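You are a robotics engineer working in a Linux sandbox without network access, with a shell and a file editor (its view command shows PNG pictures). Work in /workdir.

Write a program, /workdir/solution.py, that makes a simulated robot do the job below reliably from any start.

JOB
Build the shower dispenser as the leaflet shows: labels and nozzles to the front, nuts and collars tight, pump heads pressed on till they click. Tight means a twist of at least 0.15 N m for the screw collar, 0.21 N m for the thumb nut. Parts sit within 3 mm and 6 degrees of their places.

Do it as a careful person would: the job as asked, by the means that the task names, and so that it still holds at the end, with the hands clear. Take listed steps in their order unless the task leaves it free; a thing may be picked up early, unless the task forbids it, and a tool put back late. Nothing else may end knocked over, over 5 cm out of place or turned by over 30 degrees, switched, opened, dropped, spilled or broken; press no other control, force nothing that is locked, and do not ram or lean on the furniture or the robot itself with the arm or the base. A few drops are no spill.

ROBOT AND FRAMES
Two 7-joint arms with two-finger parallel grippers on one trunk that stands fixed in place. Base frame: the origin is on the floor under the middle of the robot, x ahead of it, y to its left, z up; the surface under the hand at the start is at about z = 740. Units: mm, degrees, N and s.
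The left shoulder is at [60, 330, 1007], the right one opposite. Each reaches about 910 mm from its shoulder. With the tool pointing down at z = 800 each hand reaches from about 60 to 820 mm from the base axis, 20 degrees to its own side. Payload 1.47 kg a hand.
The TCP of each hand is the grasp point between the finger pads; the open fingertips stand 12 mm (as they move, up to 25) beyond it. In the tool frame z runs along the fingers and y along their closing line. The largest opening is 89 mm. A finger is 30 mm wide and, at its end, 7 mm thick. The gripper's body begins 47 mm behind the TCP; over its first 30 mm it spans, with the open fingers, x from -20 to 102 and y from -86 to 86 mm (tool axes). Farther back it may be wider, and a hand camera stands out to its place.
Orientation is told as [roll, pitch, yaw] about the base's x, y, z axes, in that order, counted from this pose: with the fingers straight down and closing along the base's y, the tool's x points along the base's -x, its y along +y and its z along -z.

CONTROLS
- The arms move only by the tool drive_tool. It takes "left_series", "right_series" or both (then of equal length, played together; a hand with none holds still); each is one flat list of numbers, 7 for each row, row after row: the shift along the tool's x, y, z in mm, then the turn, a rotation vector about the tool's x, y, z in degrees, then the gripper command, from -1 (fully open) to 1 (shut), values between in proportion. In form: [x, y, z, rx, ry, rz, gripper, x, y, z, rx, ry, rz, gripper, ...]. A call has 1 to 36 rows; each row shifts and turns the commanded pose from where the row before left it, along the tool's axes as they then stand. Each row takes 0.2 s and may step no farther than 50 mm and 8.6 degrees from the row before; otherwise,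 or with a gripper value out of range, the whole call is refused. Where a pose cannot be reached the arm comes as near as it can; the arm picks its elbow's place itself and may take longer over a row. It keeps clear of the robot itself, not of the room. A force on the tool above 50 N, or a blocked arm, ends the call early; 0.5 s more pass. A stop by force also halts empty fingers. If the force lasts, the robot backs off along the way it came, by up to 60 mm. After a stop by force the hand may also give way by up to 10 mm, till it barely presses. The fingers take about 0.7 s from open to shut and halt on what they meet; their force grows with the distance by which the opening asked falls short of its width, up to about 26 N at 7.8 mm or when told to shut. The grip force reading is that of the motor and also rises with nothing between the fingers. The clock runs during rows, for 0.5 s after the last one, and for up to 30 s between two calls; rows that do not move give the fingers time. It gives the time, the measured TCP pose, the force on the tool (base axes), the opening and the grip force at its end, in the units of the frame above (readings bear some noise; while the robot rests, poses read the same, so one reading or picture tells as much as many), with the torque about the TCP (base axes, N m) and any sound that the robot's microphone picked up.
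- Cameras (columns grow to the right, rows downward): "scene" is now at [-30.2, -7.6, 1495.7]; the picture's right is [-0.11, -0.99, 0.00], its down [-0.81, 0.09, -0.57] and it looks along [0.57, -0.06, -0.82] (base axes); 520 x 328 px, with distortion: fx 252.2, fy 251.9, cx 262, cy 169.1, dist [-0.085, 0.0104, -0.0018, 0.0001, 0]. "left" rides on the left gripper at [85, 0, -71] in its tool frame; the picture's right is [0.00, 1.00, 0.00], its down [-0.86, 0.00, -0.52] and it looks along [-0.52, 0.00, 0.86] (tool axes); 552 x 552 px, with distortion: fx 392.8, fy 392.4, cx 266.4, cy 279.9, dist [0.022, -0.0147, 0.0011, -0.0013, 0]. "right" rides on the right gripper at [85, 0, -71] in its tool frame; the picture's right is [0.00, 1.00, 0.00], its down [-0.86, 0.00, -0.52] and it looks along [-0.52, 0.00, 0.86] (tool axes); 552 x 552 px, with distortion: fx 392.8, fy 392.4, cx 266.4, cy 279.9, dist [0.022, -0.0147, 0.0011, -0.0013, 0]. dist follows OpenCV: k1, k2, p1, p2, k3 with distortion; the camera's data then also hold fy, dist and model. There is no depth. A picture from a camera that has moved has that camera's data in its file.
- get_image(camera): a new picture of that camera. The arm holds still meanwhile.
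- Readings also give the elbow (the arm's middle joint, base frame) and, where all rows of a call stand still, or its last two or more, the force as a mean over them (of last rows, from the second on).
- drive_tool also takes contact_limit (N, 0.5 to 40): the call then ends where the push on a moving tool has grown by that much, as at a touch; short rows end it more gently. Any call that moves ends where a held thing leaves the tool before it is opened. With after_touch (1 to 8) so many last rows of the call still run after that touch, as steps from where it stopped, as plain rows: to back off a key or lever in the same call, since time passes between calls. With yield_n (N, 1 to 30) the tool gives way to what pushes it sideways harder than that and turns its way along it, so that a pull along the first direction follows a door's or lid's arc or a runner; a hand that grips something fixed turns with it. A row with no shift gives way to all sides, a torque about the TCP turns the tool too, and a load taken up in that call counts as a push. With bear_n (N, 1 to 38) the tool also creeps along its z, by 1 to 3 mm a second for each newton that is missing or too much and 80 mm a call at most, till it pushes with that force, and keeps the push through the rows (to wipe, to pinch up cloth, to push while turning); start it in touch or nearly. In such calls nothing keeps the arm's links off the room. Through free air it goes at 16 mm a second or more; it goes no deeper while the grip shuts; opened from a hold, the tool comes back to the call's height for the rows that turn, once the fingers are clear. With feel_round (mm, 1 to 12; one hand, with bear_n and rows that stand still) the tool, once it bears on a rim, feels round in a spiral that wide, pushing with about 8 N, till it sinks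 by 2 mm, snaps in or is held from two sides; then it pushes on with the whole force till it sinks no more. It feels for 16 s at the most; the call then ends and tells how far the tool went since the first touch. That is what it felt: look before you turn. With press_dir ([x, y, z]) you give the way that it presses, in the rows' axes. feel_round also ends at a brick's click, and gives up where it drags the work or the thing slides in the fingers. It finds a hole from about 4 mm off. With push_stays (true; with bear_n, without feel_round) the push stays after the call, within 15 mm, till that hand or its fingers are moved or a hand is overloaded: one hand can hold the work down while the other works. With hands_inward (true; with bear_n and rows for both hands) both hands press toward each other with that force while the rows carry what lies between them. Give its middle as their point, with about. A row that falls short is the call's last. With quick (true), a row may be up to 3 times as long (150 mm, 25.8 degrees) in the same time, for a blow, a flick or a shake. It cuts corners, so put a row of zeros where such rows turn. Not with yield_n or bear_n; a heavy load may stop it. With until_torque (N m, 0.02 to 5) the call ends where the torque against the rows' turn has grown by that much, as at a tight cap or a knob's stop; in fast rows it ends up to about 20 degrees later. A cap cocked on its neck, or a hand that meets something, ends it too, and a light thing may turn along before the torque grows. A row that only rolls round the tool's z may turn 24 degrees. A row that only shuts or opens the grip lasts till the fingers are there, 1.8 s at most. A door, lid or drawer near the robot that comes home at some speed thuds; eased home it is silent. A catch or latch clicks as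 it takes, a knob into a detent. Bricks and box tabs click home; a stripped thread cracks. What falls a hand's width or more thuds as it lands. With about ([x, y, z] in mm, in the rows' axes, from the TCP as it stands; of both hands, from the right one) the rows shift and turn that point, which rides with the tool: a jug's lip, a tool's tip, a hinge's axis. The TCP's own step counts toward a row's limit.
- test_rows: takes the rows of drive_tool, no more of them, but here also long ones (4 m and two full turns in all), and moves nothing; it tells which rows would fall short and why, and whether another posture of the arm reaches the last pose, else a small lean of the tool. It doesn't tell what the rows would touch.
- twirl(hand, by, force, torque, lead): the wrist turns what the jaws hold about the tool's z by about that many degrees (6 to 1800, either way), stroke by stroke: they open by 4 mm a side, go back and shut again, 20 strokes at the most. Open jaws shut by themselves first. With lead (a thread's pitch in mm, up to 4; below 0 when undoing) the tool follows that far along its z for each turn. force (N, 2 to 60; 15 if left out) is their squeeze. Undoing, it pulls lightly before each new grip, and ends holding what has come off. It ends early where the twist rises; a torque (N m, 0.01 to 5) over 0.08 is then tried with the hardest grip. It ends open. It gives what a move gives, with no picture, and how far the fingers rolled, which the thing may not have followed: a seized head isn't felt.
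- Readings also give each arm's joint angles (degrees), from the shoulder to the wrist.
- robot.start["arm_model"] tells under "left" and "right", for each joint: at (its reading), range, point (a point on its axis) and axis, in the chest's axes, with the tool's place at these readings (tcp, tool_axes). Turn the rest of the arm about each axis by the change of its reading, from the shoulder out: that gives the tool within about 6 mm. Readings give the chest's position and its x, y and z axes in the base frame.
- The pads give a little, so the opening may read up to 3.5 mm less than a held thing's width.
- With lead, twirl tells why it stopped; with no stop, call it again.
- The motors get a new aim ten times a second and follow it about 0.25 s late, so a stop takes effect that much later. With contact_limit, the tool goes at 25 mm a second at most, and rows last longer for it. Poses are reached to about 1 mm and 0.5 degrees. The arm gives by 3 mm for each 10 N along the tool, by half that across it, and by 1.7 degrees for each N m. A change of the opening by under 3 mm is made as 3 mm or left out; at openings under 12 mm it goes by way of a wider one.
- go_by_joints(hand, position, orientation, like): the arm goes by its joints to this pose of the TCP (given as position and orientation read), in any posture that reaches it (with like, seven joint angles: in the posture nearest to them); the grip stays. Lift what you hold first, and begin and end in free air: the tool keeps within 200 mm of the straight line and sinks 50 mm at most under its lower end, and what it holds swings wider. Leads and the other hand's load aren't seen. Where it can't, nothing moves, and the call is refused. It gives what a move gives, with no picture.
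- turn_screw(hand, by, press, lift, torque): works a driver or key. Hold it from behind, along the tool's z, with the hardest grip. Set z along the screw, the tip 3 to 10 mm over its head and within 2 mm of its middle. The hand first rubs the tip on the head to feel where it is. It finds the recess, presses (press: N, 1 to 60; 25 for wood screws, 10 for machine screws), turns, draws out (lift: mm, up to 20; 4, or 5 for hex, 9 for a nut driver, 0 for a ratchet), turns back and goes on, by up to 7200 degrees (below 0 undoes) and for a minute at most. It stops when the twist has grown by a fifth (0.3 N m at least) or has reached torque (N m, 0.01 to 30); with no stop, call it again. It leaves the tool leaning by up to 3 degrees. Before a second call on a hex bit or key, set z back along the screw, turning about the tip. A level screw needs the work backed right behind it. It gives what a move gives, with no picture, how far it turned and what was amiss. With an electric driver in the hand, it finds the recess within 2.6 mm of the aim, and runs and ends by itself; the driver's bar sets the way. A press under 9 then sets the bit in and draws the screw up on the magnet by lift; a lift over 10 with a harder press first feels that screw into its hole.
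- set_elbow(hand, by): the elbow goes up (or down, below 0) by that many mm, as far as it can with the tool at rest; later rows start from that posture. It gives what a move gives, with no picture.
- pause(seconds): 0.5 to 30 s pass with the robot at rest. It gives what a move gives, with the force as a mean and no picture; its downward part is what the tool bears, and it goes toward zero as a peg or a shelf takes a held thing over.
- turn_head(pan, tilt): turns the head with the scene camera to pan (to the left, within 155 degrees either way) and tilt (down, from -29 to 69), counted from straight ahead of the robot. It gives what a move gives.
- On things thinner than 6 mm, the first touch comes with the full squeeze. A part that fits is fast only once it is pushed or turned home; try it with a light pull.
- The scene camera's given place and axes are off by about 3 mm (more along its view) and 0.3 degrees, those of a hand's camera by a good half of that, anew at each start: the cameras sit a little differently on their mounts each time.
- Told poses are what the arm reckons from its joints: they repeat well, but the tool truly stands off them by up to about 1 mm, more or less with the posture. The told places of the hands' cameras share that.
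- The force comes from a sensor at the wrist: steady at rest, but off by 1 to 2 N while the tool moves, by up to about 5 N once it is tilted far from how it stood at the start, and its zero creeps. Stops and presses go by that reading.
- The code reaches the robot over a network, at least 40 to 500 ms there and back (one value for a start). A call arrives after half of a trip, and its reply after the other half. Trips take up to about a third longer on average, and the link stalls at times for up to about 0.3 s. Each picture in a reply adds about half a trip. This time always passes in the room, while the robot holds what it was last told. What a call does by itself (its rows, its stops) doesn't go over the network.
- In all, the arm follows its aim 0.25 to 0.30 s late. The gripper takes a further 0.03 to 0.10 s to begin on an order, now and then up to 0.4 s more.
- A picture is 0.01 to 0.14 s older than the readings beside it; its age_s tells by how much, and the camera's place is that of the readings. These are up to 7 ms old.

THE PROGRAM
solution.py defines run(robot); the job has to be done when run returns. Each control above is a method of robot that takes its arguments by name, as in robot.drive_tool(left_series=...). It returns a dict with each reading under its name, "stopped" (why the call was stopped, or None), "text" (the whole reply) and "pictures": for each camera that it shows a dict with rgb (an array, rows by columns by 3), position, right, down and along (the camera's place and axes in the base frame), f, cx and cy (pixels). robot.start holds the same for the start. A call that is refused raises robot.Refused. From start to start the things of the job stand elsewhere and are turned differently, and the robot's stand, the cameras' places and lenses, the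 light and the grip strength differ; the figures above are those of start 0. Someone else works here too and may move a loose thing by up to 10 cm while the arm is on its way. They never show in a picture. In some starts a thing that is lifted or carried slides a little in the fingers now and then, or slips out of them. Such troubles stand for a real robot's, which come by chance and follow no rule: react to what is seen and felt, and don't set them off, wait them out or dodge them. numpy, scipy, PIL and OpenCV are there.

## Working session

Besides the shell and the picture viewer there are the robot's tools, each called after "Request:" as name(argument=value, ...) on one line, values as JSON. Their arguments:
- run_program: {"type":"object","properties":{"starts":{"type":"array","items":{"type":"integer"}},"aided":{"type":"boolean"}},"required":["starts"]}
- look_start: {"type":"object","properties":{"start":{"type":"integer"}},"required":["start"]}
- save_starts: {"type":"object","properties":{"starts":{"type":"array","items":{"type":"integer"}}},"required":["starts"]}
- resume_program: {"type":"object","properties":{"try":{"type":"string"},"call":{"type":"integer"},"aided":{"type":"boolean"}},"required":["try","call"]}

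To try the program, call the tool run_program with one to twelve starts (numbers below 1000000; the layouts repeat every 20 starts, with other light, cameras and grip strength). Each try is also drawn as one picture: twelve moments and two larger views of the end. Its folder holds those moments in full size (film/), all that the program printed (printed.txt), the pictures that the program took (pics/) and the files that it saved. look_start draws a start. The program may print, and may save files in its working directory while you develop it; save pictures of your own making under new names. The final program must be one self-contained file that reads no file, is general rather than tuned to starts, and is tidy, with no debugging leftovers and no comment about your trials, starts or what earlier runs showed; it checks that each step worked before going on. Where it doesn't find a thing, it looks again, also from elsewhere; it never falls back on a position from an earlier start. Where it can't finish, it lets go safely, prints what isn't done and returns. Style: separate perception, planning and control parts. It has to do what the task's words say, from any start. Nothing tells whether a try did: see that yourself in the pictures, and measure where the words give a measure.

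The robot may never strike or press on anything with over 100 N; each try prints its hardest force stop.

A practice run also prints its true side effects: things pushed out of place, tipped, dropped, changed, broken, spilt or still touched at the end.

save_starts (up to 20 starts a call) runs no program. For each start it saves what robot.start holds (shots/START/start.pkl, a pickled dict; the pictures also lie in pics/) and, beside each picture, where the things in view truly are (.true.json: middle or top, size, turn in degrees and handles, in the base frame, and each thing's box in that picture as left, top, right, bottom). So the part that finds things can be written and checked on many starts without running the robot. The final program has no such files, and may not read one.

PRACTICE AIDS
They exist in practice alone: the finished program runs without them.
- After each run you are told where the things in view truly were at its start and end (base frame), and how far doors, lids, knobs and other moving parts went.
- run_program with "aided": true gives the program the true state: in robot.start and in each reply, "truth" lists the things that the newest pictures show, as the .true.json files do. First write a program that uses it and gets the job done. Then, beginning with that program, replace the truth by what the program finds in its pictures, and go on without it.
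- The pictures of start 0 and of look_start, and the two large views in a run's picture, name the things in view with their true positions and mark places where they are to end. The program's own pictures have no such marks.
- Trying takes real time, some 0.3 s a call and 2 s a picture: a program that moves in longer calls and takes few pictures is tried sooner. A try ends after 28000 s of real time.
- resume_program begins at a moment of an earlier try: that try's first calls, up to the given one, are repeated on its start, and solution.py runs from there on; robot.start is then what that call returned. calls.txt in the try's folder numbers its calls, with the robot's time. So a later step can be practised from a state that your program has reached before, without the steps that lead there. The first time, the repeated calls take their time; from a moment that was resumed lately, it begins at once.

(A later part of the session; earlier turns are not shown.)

```bash
cd /workdir; cat src/c_perception.py
```

```text
# ======================================================================================
# Perception
# ======================================================================================

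# Each tone's mean and spread of log red/green, log blue/green and log green, relative to the table.
TONES = {"table": ((0.0, -0.01, -0.1), (0.03, 0.04, 0.3)),
         "pale": ((-0.06, 0.13, 0.05), (0.035, 0.05, 0.3)),
         "dark": ((-0.06, 0.13, -1.0), (0.04, 0.06, 0.35)),
         "wood": ((0.17, -0.25, -0.35), (0.045, 0.08, 0.3)),
         "brass": ((0.18, -0.85, -0.45), (0.06, 0.22, 0.35)),
         "orange": ((0.40, -0.68, -0.55), (0.07, 0.2, 0.35)),
         "green": ((-0.38, -0.21, -0.55), (0.12, 0.08, 0.35)),
         "blue": ((-0.34, 0.47, -0.65), (0.11, 0.12, 0.35))}
FAR_REACHES = (8, 5, 4, 3, 2, 2)        # how many pixels off an edge is looked for, round by round of a fit
CLOSE_REACHES = (16, 10, 6, 4, 3, 2)
GREYS = ("pale", "dark", "chrome", "paper")


class View:
    """One picture, its camera's pose, and what of the robot's own hand is in the way."""

    FINE = 64   # steps of the smoothed picture for each level of brightness

    def __init__(self, picture, pose=None):
        if pose is None:
            pose = frame(picture["position"])
            axes = np.array([picture["right"], picture["down"], picture["along"]]).T
            pose[:3, :3] = Rotation.from_matrix(axes).as_matrix()
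        self.pose, self.eye = pose, pose[:3, 3]
        self.focal = np.array([picture["f"], picture.get("fy", picture["f"])])
        self.middle = np.array([picture["cx"], picture["cy"]])
        self.dist = np.array(picture.get("dist", np.zeros(5)), float)
        self.smooth = cv2.GaussianBlur(np.asarray(picture["rgb"])[..., :3] * np.uint16(self.FINE), (0, 0), 0.7)
        self.tones = {}
        self.call = picture.get("call")  #DEV
        self.open = np.zeros(self.smooth.shape[:2], np.uint8)
        self.open[3:-3, 3:-3] = 1

    def without(self, pose, hulls):
        """The same view, with the pixels left out that show the hulls at that pose."""
        covered = np.zeros_like(self.open)
        for hull in hulls:
            corners = apply(pose, hull.corners)
            corners = corners[(corners - self.eye) @ self.pose[:3, 2] > 5]
            if len(corners) > 2:
                cv2.fillConvexPoly(covered, cv2.convexHull(self.project(corners).astype(np.int32)), 1)
        view = copy.copy(self)
        view.open = self.open & (1 - cv2.dilate(covered, np.ones((5, 5), np.uint8)))
        return view

    def project(self, points):
        local = (np.asarray(points) - self.eye) @ self.pose[:3, :3]
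        depth = np.maximum(local[..., 2], 1.0)
        x, y = local[..., 0] / depth, local[..., 1] / depth
        k1, k2, p1, p2, k3 = self.dist
        r2 = np.minimum(x * x + y * y, 2.0)
        gain = 1 + r2 * (k1 + r2 * (k2 + r2 * k3))
        near = (x * x + y * y < 2.0)
        bent = [x * gain + near * (2 * p1 * x * y + p2 * (r2 + 2 * x * x)),
                y * gain + near * (p1 * (r2 + 2 * y * y) + 2 * p2 * x * y)]
        return np.clip(np.stack(bent, -1) * self.focal + self.middle, -1e4, 1e4)

    @staticmethod
    def sample(image, pixels, how=cv2.INTER_LINEAR):
        """The image at pixels of any shape."""
        flat = pixels.reshape(-1, 2).astype(np.float32)
        padded = np.vstack([flat, np.zeros((256 - len(flat) % 256, 2), np.float32)])
        values = cv2.remap(image, padded.reshape(-1, 256, 2), None, how)
        return values.reshape(-1, *image.shape[2:])[:len(flat)].reshape(*pixels.shape[:-1], *image.shape[2:])

    def colours(self, pixels):
        return self.sample(self.smooth, pixels, cv2.INTER_CUBIC) / self.FINE

    def shows(self, points, others=(), pixels=None, margin=0.8):
        """Which points are in the picture and hidden by none of the other things."""
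        pixels = self.project(points) if pixels is None else pixels
        seen = self.sample(self.open, pixels, cv2.INTER_NEAREST) > 0
        index = np.flatnonzero(seen)
        u, v = pixels[index].T
        if not len(index):
            return seen
        middle = points[index].mean(0)
        spread, way = norm(points[index] - middle, axis=1).max(), middle - self.eye
        for other in others:
            nearest = self.eye + way * np.clip((other.centre - self.eye) @ way / (way @ way), 0, 1)
            if norm(other.centre - nearest) > other.kind.radius + spread:
                continue
            back = inv(other.pose)
            for solid in other.kind.solids:
                outline = self.project(apply(other.pose, solid.corners))
                (left, top), (right, bottom) = outline.min(0) - 10 * margin, outline.max(0) + 10 * margin
                near = index[(u > left) & (u < right) & (v > top) & (v < bottom)]
                if len(near):
                    lifted = points[near] + 3 * unit(self.eye - points[near])
                    seen[near] &= ~solid.hides(apply(back, self.eye), apply(back, lifted), margin)
        return seen

    def classify(self, table):
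        """Works out, for each pixel, how likely each tone is. A label counts to the colour round it."""
        logs = np.log((self.smooth / np.float32(self.FINE) + 6) / (np.float32(table) + 6))
        colour = np.dstack([logs[..., 0] - logs[..., 1], logs[..., 2] - logs[..., 1], logs[..., 1]])
        odds = {}
        for tone, (mean, spread) in TONES.items():
            away = (((colour - np.float32(mean)) / np.float32(spread)) ** 2).sum(2)
            odds[tone] = (1 + away / 8) ** -5.5 / np.float32(np.prod(spread) ** 0.5)
        total = sum(odds.values())
        odds["paper"] = total - odds["table"] - odds["wood"]
        odds["chrome"] = odds["pale"] + odds["dark"] / 2
        self.tones = {tone: np.uint8(np.clip(255 * value / total, 0, 255)) for tone, value in odds.items()}
        for tone in COLOURS:
            bare, around = self.tones[tone], np.zeros_like(self.open)
            for patch in cv2.findContours(np.uint8(bare > 128), cv2.RETR_EXTERNAL, cv2.CHAIN_APPROX_SIMPLE)[0]:
                cv2.fillConvexPoly(around, cv2.convexHull(patch), 1)
            self.tones["bare " + tone], self.tones[tone] = bare, np.maximum(bare, around * self.tones["pale"])


def table_colour(views):
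    """The colour of the table in a camera's pictures: most of what they show of it is bare."""
    points = grid(np.arange(330, 700, 8), np.arange(-500, 500, 8), [TABLE])
    return np.median(np.vstack([view.colours(view.project(points[view.shows(points)])) for view in views]), 0)


def visible_edges(thing, view, others):
    """The edge rows of a thing, in its own frame, that the view should show."""
    eye, solids = apply(inv(thing.pose), view.eye), thing.kind.solids
    groups = [(solid.edges(eye), solid) for solid in solids]
    groups += [(rows[unit(eye - rows[:, :3]) @ normal > 0.25], None) for rows, normal in thing.kind.marks]
    kept = []
    for rows, owner in groups:
        points = rows[:, :3] + (0 if owner else 3) * unit(eye - rows[:, :3])
        for solid in solids:
            if solid is not owner:
                seen = ~solid.hides(eye, points, 0.1)
                rows, points = rows[seen], points[seen]
        kept.append(rows)
    rows = np.vstack(kept)
    return rows[view.shows(apply(thing.pose, rows[:, :3]), others)] if len(rows) else rows


def find_edges(view, rows, reach):
    """Looks across each edge row for the picture's edge. Gives pixels, normals and strengths."""
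    pixels = view.project(rows[:, :3])
    along = unit(view.project(rows[:, :3] + 0.2 * rows[:, 3:6]) - pixels)
    across = np.c_[along[:, 1], -along[:, 0]]
    outward = view.project(rows[:, :3] + 0.2 * rows[:, 6:9]) - pixels
    across *= np.where((across * outward).sum(1) < 0, -1, 1)[:, None]
    steps = np.arange(-reach - 1, reach + 1.01, 0.5)
    path = pixels[:, None] + steps[None, :, None] * across[:, None]
    profile = sum(view.colours(path + k * along[:, None]) for k in (-1, 0, 1)) / 3
    change, steps = profile[:, 2:] - profile[:, :-2], steps[1:-1]
    slope = np.where(rows[:, 9:] == 0, norm(change, axis=2) / 1.7, change.mean(2) * rows[:, 9:])
    is_peak = (slope[:, 1:-1] >= slope[:, :-2]) & (slope[:, 1:-1] > slope[:, 2:])
    merit = np.where(is_peak, slope[:, 1:-1] * np.exp(-0.5 * (steps[1:-1] / reach) ** 2), 0)
    best, each = merit.argmax(1) + 1, np.arange(len(rows))
    before, peak, after = (slope[each, best + k] for k in (-1, 0, 1))
    offset = steps[best] + 0.25 * (before - after) / np.minimum(before - 2 * peak + after, -1e-6)
    found = merit.max(1) > 0.8
    return pixels + np.where(found, offset, 0)[:, None] * across, across, np.where(found, peak, 0)


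@dataclass
class Fit:
    pose: np.ndarray
    support: float      # the share of the expected edges that the pictures show
    count: int          # how many edge points were looked for
    middle: np.ndarray  # their mean


def fit_pose(pose, views, edges_in, spread, reaches, pivot=(0, 0, 0), axes=None):
    """Shifts and turns a pose, within the spread, till its edges lie on those in the pictures.

    edges_in(pose, view) gives the edge rows. The spread is (x, y, z, rx, ry, rz), along the axes given.
    """
    spread = np.array(spread, float)
    free = np.flatnonzero(spread > 0)
    about = frame(apply(pose, pivot))
    about[:3, :3] = np.eye(3) if axes is None else axes[:3, :3]
    local = inv(about) @ pose

    def posed(values):
        change = np.zeros(6)
        change[free] = values
        return about @ frame(change[:3], change[3:]) @ local

    values, prior = np.zeros(len(free)), np.diag(spread[free] ** -2.0)
    for reach in reaches:
        here = posed(values)
        seen = [(view, edges_in(here, view)) for view in views]
        seen = [(view, rows, *find_edges(view, moved_edges(here, rows), reach)) for view, rows in seen if len(rows)]
        if not seen:
            return Fit(here, 0.0, 0, about[:3, 3])

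        def misses(trial):
            return np.concatenate([((view.project(apply(trial, rows[:, :3])) - pixels) * across).sum(1)
                                   for view, rows, pixels, across, _ in seen])

        miss, strength = misses(here), np.concatenate([item[4] for item in seen])
        slopes = np.stack([(misses(posed(values + 0.01 * e)) - miss) / 0.01 for e in np.eye(len(free))], 1)
        step = np.zeros(len(free))
        for share in (0.6, 0.4, 0.3, 0.2, 0.2):
            weight = np.minimum(strength / 5, 1) / (1 + ((miss + slopes @ step) / (reach * share)) ** 2) ** 2
            step = -np.linalg.solve((slopes.T * weight) @ slopes + prior, (slopes.T * weight) @ miss + prior @ values)
        values, miss = values + step, miss + slopes @ step
    middle = apply(posed(values), np.vstack([item[1][:, :3] for item in seen]).mean(0))
    return Fit(posed(values), float(np.mean((np.abs(miss) < 1.0) & (strength > 2))), len(miss), middle)


def weighed(before, fit, view, spread):
    """Weighs a fit against the place known before: a picture tells direction well, and distance poorly."""
    ray, known = unit(fit.middle - view.eye), np.diag(np.square(spread))
    shift = fit.middle - apply(before @ inv(fit.pose), fit.middle)
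    taken = known @ np.linalg.solve(known + 0.1 ** 2 * np.eye(3) + 1.5 ** 2 * np.outer(ray, ray), shift)
    return frame(taken - shift) @ fit.pose


def kept_level(before, fit, view):
    """The fitted pose of a thing whose height is known."""
    pose = weighed(before, fit, view, (20, 20, 0.5))
    return raised(pose, before[2, 3] - pose[2, 3])


def fit_thing(thing, views, others, spread, reaches=(8, 5, 3, 2, 2), axes=None):
    others = [other for other in others if other is not thing]
    views = [view for view in views if view.shows(apply(thing.pose, thing.kind.skin[::11])).any()]
    return fit_pose(thing.pose, views, lambda pose, view: visible_edges(Thing(thing.kind, pose), view, others),
                    spread, reaches, thing.kind.centre, axes)


def fit_closely(thing, views, others, spread, axes=None, around=2.5):
    """Fits a thing to close pictures from several beginnings, as its edges may be taken for each other."""
    turn = np.eye(3) if axes is None else axes[:3, :3]
    fits = [fit_thing(thing, views, others, spread, CLOSE_REACHES, axes)]
    for shift in [np.zeros(3), *np.diag(np.minimum(spread[:3], around)), *-np.diag(np.minimum(spread[:3], around))]:
        if not 0 < norm(shift) <= 1:
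            begin = Thing(thing.kind, frame(turn @ shift) @ thing.pose)
            fits.append(fit_thing(begin, views, others, spread, (6, 4, 3, 2, 2), axes))
    best = max(fits, key=lambda fit: fit.support).pose
    for yaw in both_ways(4, 8, 12, 16, 20, 25) if spread[5] > 1 else []:
        begin = Thing(thing.kind, best @ frame(turn=yaw * turn[:, 2] @ best[:3, :3]))
        fits.append(fit_thing(begin, views, others, spread, (5, 3, 2, 2), axes))
    return max(fits, key=lambda fit: fit.support)


def fit_together(things, views, others, spread):
    """Fits things that are joined as one body, and moves them all."""
    local = [inv(things[0].pose) @ thing.pose for thing in things]

    def edges_in(pose, view):
        posed = [Thing(thing.kind, pose @ place) for thing, place in zip(things, local)]
        return np.vstack([moved_edges(place, visible_edges(one, view, [o for o in posed if o is not one] + others))
                          for one, place in zip(posed, local)])

    fit = fit_pose(things[0].pose, views, edges_in, spread, (7, 4, 3, 2))
    pose = kept_level(things[0].pose, fit, views[-1])
    for thing, place in zip(things, local):
        thing.pose = pose @ place
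    return fit


def fit_gripped(thing, grasp, view, tool, others):
    """Where a thing is once the fingers have shut on it, and have drawn it straight between them."""
    planned = thing.pose @ grasp.hold
    middle = planned[:3, 3]
    turn = np.degrees(np.cross(planned[:3, 1], tool[:3, 1]))
    shift = tool[:3, 1] * ((tool[:3, 3] - middle) @ tool[:3, 1])
    drawn = Thing(thing.kind, frame(middle + shift, turn) @ frame(-middle) @ thing.pose)
    level = frame(turn=(0, 0, heading(tool[:3, 1]) - 90))
    is_round = not thing.kind.solids[0].inner.any() and (thing.kind is HEAD or thing.lean > 10)
    fit = fit_closely(drawn, [view], others, (1, 0.2, 1, 0, 0, 2 * is_round), level)
    trace(f"gripped {fit.support:.2f}", change(drawn.pose, fit.pose)[:3], change(drawn.pose, kept_level(drawn.pose, fit, view), level))  #DEV
    return kept_level(drawn.pose, fit, view)


def fit_held(thing, view, tool, others):
    """Where a held thing is: it may have slid down between the pads, or rolled or turned between them."""
    level = frame(turn=(0, 0, heading(tool[:3, 1]) - 90))
    slid = fit_closely(thing, [view], others, (5, 0.3, 5, 0, 0, 3 if thing.kind is HEAD else 0.5), level, 5)
    turned = fit_closely(thing, [view], others, (5, 0.3, 5, 0.5, 6, 1), tool, 5)
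    trace(f"held {slid.support:.2f} {turned.support:.2f} {slid.count}", change(thing.pose, slid.pose), change(thing.pose, weighed(thing.pose, slid, view, (0.3, 0.3, 3)))[:3], change(thing.pose, turned.pose, tool)[3:])  #DEV
< truncated lines 282-362 >
...e)
    return np.float32(away < 0.3), np.float32((away > 4) & (away < 11))


def likely_poses(kind, rest, levels, count, allowed):
    """The best few poses, by tone alone, of a kind that rests in a given way."""
    yaws = np.arange(-rest.turns / 2, rest.turns / 2 + 0.1, min(15.0, 600 / kind.radius))
    scores = np.zeros((len(yaws), *levels[0].points.shape[:2]), np.float32)
    for level, height in zip(levels, rest.heights):
        maps = level.tone(kind.tone)
        for sign, shape in zip((1, -1), stencils(kind, rest.pose, height)):
            for score, yaw in zip(scores, yaws):
                turn = cv2.getRotationMatrix2D((len(shape) // 2,) * 2, float(yaw), 1)
                turned = cv2.warpAffine(shape, turn, shape.shape)
                total, cover = (cv2.filter2D(image, -1, turned, borderType=cv2.BORDER_CONSTANT) for image in maps)
                score += sign * total / np.maximum(cover, 0.7 * turned.sum()) / len(levels)
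    places = levels[0].points - (0, 0, rest.heights[0])
    best, which, poses = scores.max(0) * allowed(places), scores.argmax(0), []
    while len(poses) < count and best.max() > 0.15:
        cell = np.unravel_index(best.argmax(), best.shape)
        poses.append(frame(places[cell], (0, 0, yaws[which[cell]])) @ rest.pose)
        best[norm(places - places[cell], axis=2) < 25] = 0
    return poses


def depths(thing, other, points):
    """How far points of a thing are outside another thing; below zero inside."""
    if norm(thing.centre - other.centre) > thing.kind.radius + other.kind.radius:
        return np.full(1, np.inf)
    points = apply(inv(other.pose) @ thing.pose, points)
    return np.min([solid.distance(points) for solid in other.kind.solids], 0)


def turned_round(thing):
    """Guesses at a thing that looks as if it lay so, but lies end for end."""
    body = thing.kind.solids[0]
    for middle in (thing.centre, apply(thing.pose, (body.low + body.high) / 2)):
        yield Thing(thing.kind, frame(middle, (0, 0, 180)) @ frame(-middle) @ thing.pose)


def propped_up(thing):
    """Guesses at a thing that looks as if it lay so, but is raised at one side."""
    corners = apply(thing.pose, thing.kind.corners)
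    for axis, angle in itertools.product(thing.pose[:3, :3].T, both_ways(12, 25, 40, 58)):
        if abs(axis[2]) < 0.5:
            turn = frame(turn=angle * unit(axis * (1, 1, 0)))
            foot = corners[apply(turn, corners)[:, 2].argmin()]
            yield Thing(thing.kind, frame((*foot[:2], thing.foot)) @ turn @ frame(-foot) @ thing.pose)


def jostled(thing):
    """Guesses that are a little aside from a thing, or a little more tipped."""
    for axis in [*np.eye(3), *-np.eye(3)]:
        yield Thing(thing.kind, frame(11 * axis) @ thing.pose)
        yield Thing(thing.kind, frame(thing.centre, 14 * axis) @ frame(-thing.centre) @ thing.pose)


def place_of(thing, places):
    """The one of the places that a thing is at, whichever way up it seems to be; None if it is at none."""
    return next((place for place in places if norm(thing.centre - place.centre) < 9), None)


def judged(thing, views, others, spread, reaches):
    """Fits a guessed thing to the pictures. Gives its merit, from 0 to 1, and the thing."""
    others = [other for other in others if other is not thing]
    fit = fit_thing(thing, views, others, spread, reaches)
    fitted, support = Thing(thing.kind, fit.pose), fit.support
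    if reaches is CLOSE_REACHES and fit.count:
        fits = [fit_thing(fitted, [view], others, (0.3, 0.3, 0.3, 0, 0, 0), (3, 2)) for view in views]
        support = sum(one.support * one.count for one in fits) / max(sum(one.count for one in fits), 1)
    colour = colour_match(fitted, views, others) * (1 - colour_spill(fitted, views, others, 1 - support))
    foot = thing.foot if abs(fitted.foot - thing.foot) < 4 else max(fitted.foot, TABLE)
    return support * colour * min(fit.count / 40, 1), Thing(thing.kind, raised(fit.pose, foot - fitted.foot))


def ranked(guesses, views, others, spread, reaches=FAR_REACHES):
    """The guessed things, fitted to the pictures, with their merits, the best first."""
    return sorted((judged(guess, views, others, spread, reaches) for guess in guesses), key=lambda entry: -entry[0])


def label_contrast(thing, views, others):
    """How much of the thing's colour is missing where its label should be; None if that is not seen."""
    label, best, contrast = thing.kind.label, 2.5e-4, None
    for view in views:
        way = view.eye - apply(thing.pose, label.printed.mean(0))
        facing = -unit(way) @ thing.pose[:3, 0]
        patches = [apply(thing.pose, points) for points in (label.printed, label.bare)]
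        patches = [view.project(points[view.shows(points, others)]) for points in patches]
        worth = facing / norm(way) * len(patches[0]) / len(label.printed)
        if facing > 0.15 and len(patches[0]) >= 15 and len(patches[1]) >= 7 and worth > best:
            tones = [view.sample(view.tones["bare " + thing.kind.tone], pixels).mean() for pixels in patches]
            colours = [view.colours(pixels).mean(0) for pixels in patches]
            inside, outside = (tone * np.ptp(colour) / colour.max() for tone, colour in zip(tones, colours))
            if tones[1] > 130:
                best, contrast = worth, 1 - inside / outside
    return contrast


def find_label(thing, views, others):
    """Turns a thing's frame to its label, if that can be told. If not, gives the sides to look at."""
    kind, others = thing.kind, [other for other in others if other is not thing]
    facing = max((thing.pose @ alike for alike in kind.alike), key=lambda pose: pose[0, 0] - 2 * pose[2, 0])
    poses = [facing @ frame(kind.centre, np.multiply(kind.label.axis, turn)) @ frame(-kind.centre)
             for turn in (0, 90, 180, 270)]
    sides = [label_contrast(Thing(kind, pose), views, others) for pose in poses]
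    trace("label", sides)  #DEV
    unseen = [pose for pose, side in zip(poses, sides) if side is None]
    contrasts = [side or 0.0 for side in sides]
    if max(contrasts) > kind.label.contrast:
        thing.pose, thing.front_known = poses[int(np.argmax(contrasts))], True
    elif len(unseen) == 1:
        thing.pose, thing.front_known = unseen[0], True
    return [] if thing.front_known else [-pose[:3, 0] for pose in unseen or poses]


class World:
    """The things on the table, as the pictures have shown them."""

    AREA = ((120, 1000), (-780, 780))
    ENOUGH = 0.2                    # the merit from which a thing counts as seen
    SURE = 0.3                      # the same in close pictures
    LEVEL = (6, 6, 0, 0, 0, 8)      # the spread of a guess at a thing that rests on something level
    ANYHOW = (5, 5, 5, 8, 8, 8)     # and at one that may lean on something

    def __init__(self, views):
        self.things = []
        level = Slice(views, [], 0, self.AREA)
        bare = cv2.morphologyEx(np.uint8(level.tone("table")[0] > 0.75), cv2.MORPH_OPEN, np.ones((15, 15)))
        _, labels, stats, _ = cv2.connectedComponentsWithStats(bare)
        corners = level.points[labels == 1 + stats[1:, cv2.CC_STAT_AREA].argmax()]
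        self.table = ConvexHull(corners[:, :2]).equations

    def of(self, kind):
        return [thing for thing in self.things if thing.kind is kind]

    def besides(self, *things):
        return [other for other in self.things if other not in things]

    def forget(self, thing):
        self.things = self.besides(thing)

    def inside_table(self, points):
        """How far the points are within the table's edges."""
        return -(points[..., :2] @ self.table[:, :2].T + self.table[:, 2]).max(-1)

    def is_free(self, places):
        """Which places are on the table or on top of something, and taken by no known thing."""
        flat = places.reshape(-1, 3)
        free, borne = self.inside_table(flat) > 0, flat[:, 2] < TABLE + 1
        for thing in (thing for thing in self.things if thing.kind is not BAR_REST):
            near = np.flatnonzero(norm((flat - thing.centre)[:, :2], axis=1) < thing.kind.radius + 6)
            for solid, height in itertools.product(thing.kind.solids, (-4, 4, 13)):
                away = solid.distance(apply(inv(thing.pose), flat[near] + (0, 0, height)))
                borne[near] |= (away < 0) & (height < 0)
                free[near] &= (away > 3) | (height < 0)
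        return (free & borne).reshape(places.shape[:-1])

    def has_room_for(self, thing, places=()):
        """Whether a thing is at a place made for it, or keeps out of the known things that it cannot stand in."""
        if place_of(thing, places) and thing.lean < 15:
            return True
        may_stand_in = thing.lean < (55 if thing.kind.label else 15)
        hollow = (BAR_REST, BASE, HOLDERS.get(thing.kind, [None])[0]) if may_stand_in else (BAR_REST,)
        return all((depths(thing, other, thing.kind.flesh) < 0).sum() <= 3
                   for other in self.things if other.kind not in hollow)

    def is_near(self, thing, distance):
        return any(depths(thing, other, thing.kind.skin).min() < distance for other in self.things)

    def resting(self, kind, rests, count, views, area=AREA, floor=0.0):
        """Guesses, by tone alone, at things that lie in the open."""
        guesses, backdrops = [], self.of(LEAFLET) if kind.tone in ("pale", "chrome") else []
        for rest in rests:
            levels = [Slice(views, self.things, floor + height, area, backdrops) for height in rest.heights]
            guesses += [Thing(kind, pose) for pose in likely_poses(kind, rest, levels, count, self.is_free)]
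        return guesses

    def in_holder(self, kind):
        """Guesses at the things of a kind that stand in their stand or rack."""
        holder_kind, height = HOLDERS.get(kind, (None, 0))
        return [Thing(kind, holder.pose @ frame((0, y, height)), True)
                for holder in self.of(holder_kind) for y in HOLDER_PLACES]

    def lying_anyhow(self, kind, views, around=None):
        """Guesses at a thing in any of its rests, on the table or on a flat top, anywhere or around a point."""
        floors = [(0.0, self.AREA)]
        for other in self.things if kind.grasps else []:
            if other.kind in (BASE, BAR, STAND, RACK) and other.lean < 3:
                top = apply(other.pose, other.kind.solids[0].corners)[:, 2].max()
                floors.append((top - TABLE, other.centre[:2, None] + np.array([-1, 1]) * (other.kind.radius + 40)))
        if around is not None:
            floors = [(floor, around[:2, None] + np.array([-1, 1]) * (kind.radius + 25)) for floor, area in floors
                      if all(low < value < high for value, (low, high) in zip(around, area))]
        return [guess for floor, area in floors
                for guess in self.resting(kind, kind.rests, 3 if around is None else 1, views, area, floor)]

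    def search(self, kind, count, views):
        """Adds the things of a kind that stand as they were laid out, till so many are known."""
        if kind in HOLDERS:
            found = sorted(((colour_match(guess, views, self.things) - 0.1, guess) for guess in self.in_holder(kind)),
                           key=lambda entry: -entry[0])
        else:
            found = ranked(self.resting(kind, kind.rests[:1], 3 * count + 1, views), views, self.things, self.LEVEL)
        for merit, thing in found:
            thing.merit = merit; DEBUG.append(thing)  #DEV
            if merit > self.ENOUGH and len(self.of(kind)) < count and self.has_room_for(thing):
                self.things.append(thing)

    def take_stock(self, views, scene):
        """Finds the things as they were laid out."""
        self.things = []
        for kind, count in STOCK.items():
            self.search(kind, count, views + [scene] * (kind is LEAFLET))
        for bar in self.of(BAR):
            self.things.append(Thing(BAR_REST, raised(bar.pose, TABLE - bar.pose[2, 3])))

    def still_shows(self, thing, views):
        """Whether the pictures show a thing where it was."""
        if colour_match(thing, views, self.besides(thing)) < 0.3:
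            return False
        merit, fitted = judged(thing, views, self.things, (2, 2, 0, 0, 0, 2), (4, 3, 2))
        trace("still", thing.kind.name, merit * 100) if merit < 0.3 else None  #DEV
        return merit > self.ENOUGH / 2 and gap_between(thing.pose, fitted.pose)[0] < 5

    def find_again(self, joined, views):
        """Looks for things that have been moved as one body, by the first of them."""
        first, others = joined[0], self.besides(*joined)
        self.things = others
        guesses = self.resting(first.kind, first.kind.rests, 3, views) + [first]
        self.things = joined + others
        move = ranked(guesses, views, others, self.LEVEL)[0][1].pose @ inv(first.pose)
        for thing in joined:
            thing.pose = move @ thing.pose

    def likeliest_askew(self, level, places, views):
        """Guesses, with their merits, at a thing that leans on another or lies on it, from the best level ones."""
        best = [thing for _, thing in level[:3]]
        tipped = [guess for thing in best[:2] + places[-1:] for guess in propped_up(thing) if self.is_near(guess, 6)]
        askew = ranked(best + tipped, views, self.things, self.ANYHOW, CLOSE_REACHES)
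        for _ in range(4 if best[0].kind.tone not in GREYS else 0):
            merit, thing = askew[0]
            if merit < 2 * self.SURE:
                askew = ranked(jostled(thing), views, self.things, self.ANYHOW, CLOSE_REACHES)[:1] + askew
            if askew[0][0] < merit + 0.01:
                break
        return askew

    def identify(self, rough, places, views, far_views):
        """Tells from close pictures how a thing lies, and adds it. Tells whether it is there at all."""
        kind, guesses = rough.kind, [rough, *places]
        dump("identify", self, rough=rough, special=places, views=views, far=far_views)  #DEV
        for guess in self.lying_anyhow(kind, views + far_views, rough.centre):
            guesses += [guess, *turned_round(guess)]
        level = ranked(guesses, views, self.things, (6, 6, 2, 0, 0, 8), CLOSE_REACHES)
        askew = self.likeliest_askew(level, places, views)
        found = level + [(merit - (0.07 if self.is_near(thing, 3) else 0.15), thing) for merit, thing in askew]
        trace("identify", kind.name, [(int(m * 100), int(t.lean), int(t.centre[2])) for m, t in level[:4]], [(int(m * 100), int(t.lean), int(t.centre[2])) for m, t in askew[:3]])  #DEV
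        merit, thing = max((entry for entry in found if self.has_room_for(entry[1], places)),
                           key=lambda entry: entry[0], default=(0, None))
        if merit > self.SURE:
            self.things.append(place_of(thing, self.in_holder(kind)) or thing)
        return merit > self.SURE
```

```bash
cd /workdir; sed -n 278,366p src/c_perception.py
```

```text
    level = frame(turn=(0, 0, heading(tool[:3, 1]) - 90))
    slid = fit_closely(thing, [view], others, (5, 0.3, 5, 0, 0, 3 if thing.kind is HEAD else 0.5), level, 5)
    turned = fit_closely(thing, [view], others, (5, 0.3, 5, 0.5, 6, 1), tool, 5)
    trace(f"held {slid.support:.2f} {turned.support:.2f} {slid.count}", change(thing.pose, slid.pose), change(thing.pose, weighed(thing.pose, slid, view, (0.3, 0.3, 3)))[:3], change(thing.pose, turned.pose, tool)[3:])  #DEV
    has_turned = turned.support > slid.support + 0.12 and gap_between(turned.pose, thing.pose)[1] > 2.5
    if has_turned or (thing.kind.swings and turned.support > 0.8):
        return turned
    return replace(slid, pose=weighed(thing.pose, slid, view, (0.3, 0.3, 3)))


def camera_mount(pictures):
    """Where a hand's camera really sits on its tool, from the open fingers in its pictures."""
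    rows = finger_edges()
    fit = fit_pose(np.eye(4), [View(picture, CAMERA_MOUNT) for picture in pictures], lambda pose, view: rows,
                   np.array((2, 2, 2, 0.15, 0.15, 0.15)) / np.sqrt(len(pictures)), (20, 20, 10, 5, 3, 2))
    return inv(fit.pose) @ CAMERA_MOUNT


def colour_match(thing, views, others):
    """How well the pictures show the thing's tones where its surface should be, from 0 to 1."""
    total = weight = 0.0
    for solid in thing.kind.solids:
        normals = solid.normals @ thing.pose[:3, :3].T
        points = apply(thing.pose, solid.skin)
        stride = len(points) // 1500 + 1
        points, normals = points[::stride], normals[::stride]
        inner = points + unit(apply(thing.pose, (solid.low + solid.high) / 2) - points)
        for view in views if solid.tone == thing.kind.tone else []:
            ways = unit(view.eye - points)
            facing = (ways * normals).sum(1)
            mirrors_table = (solid.tone == "chrome") & (2 * facing * normals[:, 2] < ways[:, 2])
            seen = (facing > 0.3) & ~mirrors_table & view.shows(points, others)
            share = facing[seen] * stride / norm(view.eye - thing.centre) ** 2
            total += share @ view.sample(view.tones[solid.tone], view.project(inner[seen])) / 255
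            weight += share.sum()
    return total / weight if weight else 0.0


def colour_spill(thing, views, others, doubt):
    """How much of the thing's tone shows just outside its outline; the doubt counts for grey on grey."""
    values, greys = [np.zeros(1)], [other for other in others if {other.kind.tone, thing.kind.tone} <= set(GREYS)]
    for view in views:
        rows = moved_edges(thing.pose, visible_edges(thing, view, others))
        out = unit(np.cross(rows[:, 3:6], rows[:, :3] - view.eye))
        beside = rows[:, :3] + 4 * out * np.sign((out * rows[:, 6:9]).sum(1))[:, None]
        beyond = beside + 400 * unit(beside - view.eye)
        clear = view.shows(beyond, [thing])
        tone = view.sample(view.tones[thing.kind.tone], view.project(beside[clear])) / 255
        values.append(np.where(view.shows(beyond[clear], greys), tone, np.minimum(tone, doubt)))
    return np.concatenate(values).mean()


class Slice:
    """What the pictures show on a level plane, unless against a backdrop: a map for each tone."""

    CELL = 2.0

    def __init__(self, views, others, height, area, backdrops=()):
        (x0, x1), (y0, y1) = area
        x, y = np.meshgrid(np.arange(x0, x1, self.CELL), np.arange(y0, y1, self.CELL), indexing="ij")
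        self.points = np.dstack([x, y, np.full_like(x, TABLE + height)])
        flat, self.looks = self.points.reshape(-1, 3), []
        for view in views:
            pixels = view.project(flat)
            beyond = flat + (flat - view.eye) * height / (view.eye[2] - TABLE - height)
            index = np.flatnonzero(view.shows(flat, others, pixels) & view.shows(beyond, backdrops, pixels, 8))
            share = norm(flat[index] - view.eye, axis=1) ** -3.0
            self.looks.append((view, np.int32(index), np.float32(pixels[index]), np.float32(share)))

    def tone(self, tone):
        """The tone's likelihood in each cell, and which cells were seen at all."""
        total, weight = np.zeros((2, self.points[..., 0].size))
        for view, index, pixels, share in self.looks:
            total[index] += share * view.sample(view.tones[tone], pixels) / 255
            weight[index] += share
        shape = self.points.shape[:2]
        return np.float32(total / (weight + 1e-15)).reshape(shape), np.float32(weight > 0).reshape(shape)


def stencils(kind, pose, height):
    """The cells inside a resting thing at a height, and those of a band round it."""
    cells = int((kind.radius + 12) / Slice.CELL)
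    x, y = np.mgrid[-cells:cells + 1, -cells:cells + 1] * Slice.CELL
    points = apply(inv(pose), np.c_[x.ravel(), y.ravel(), np.full(x.size, height)])
    away = np.min([solid.distance(points) for solid in kind.solids], 0).reshape(x.shape)
    return np.float32(away < 0.3), np.float32((away > 4) & (away < 11))


def likely_poses(kind, rest, levels, count, allowed):
```

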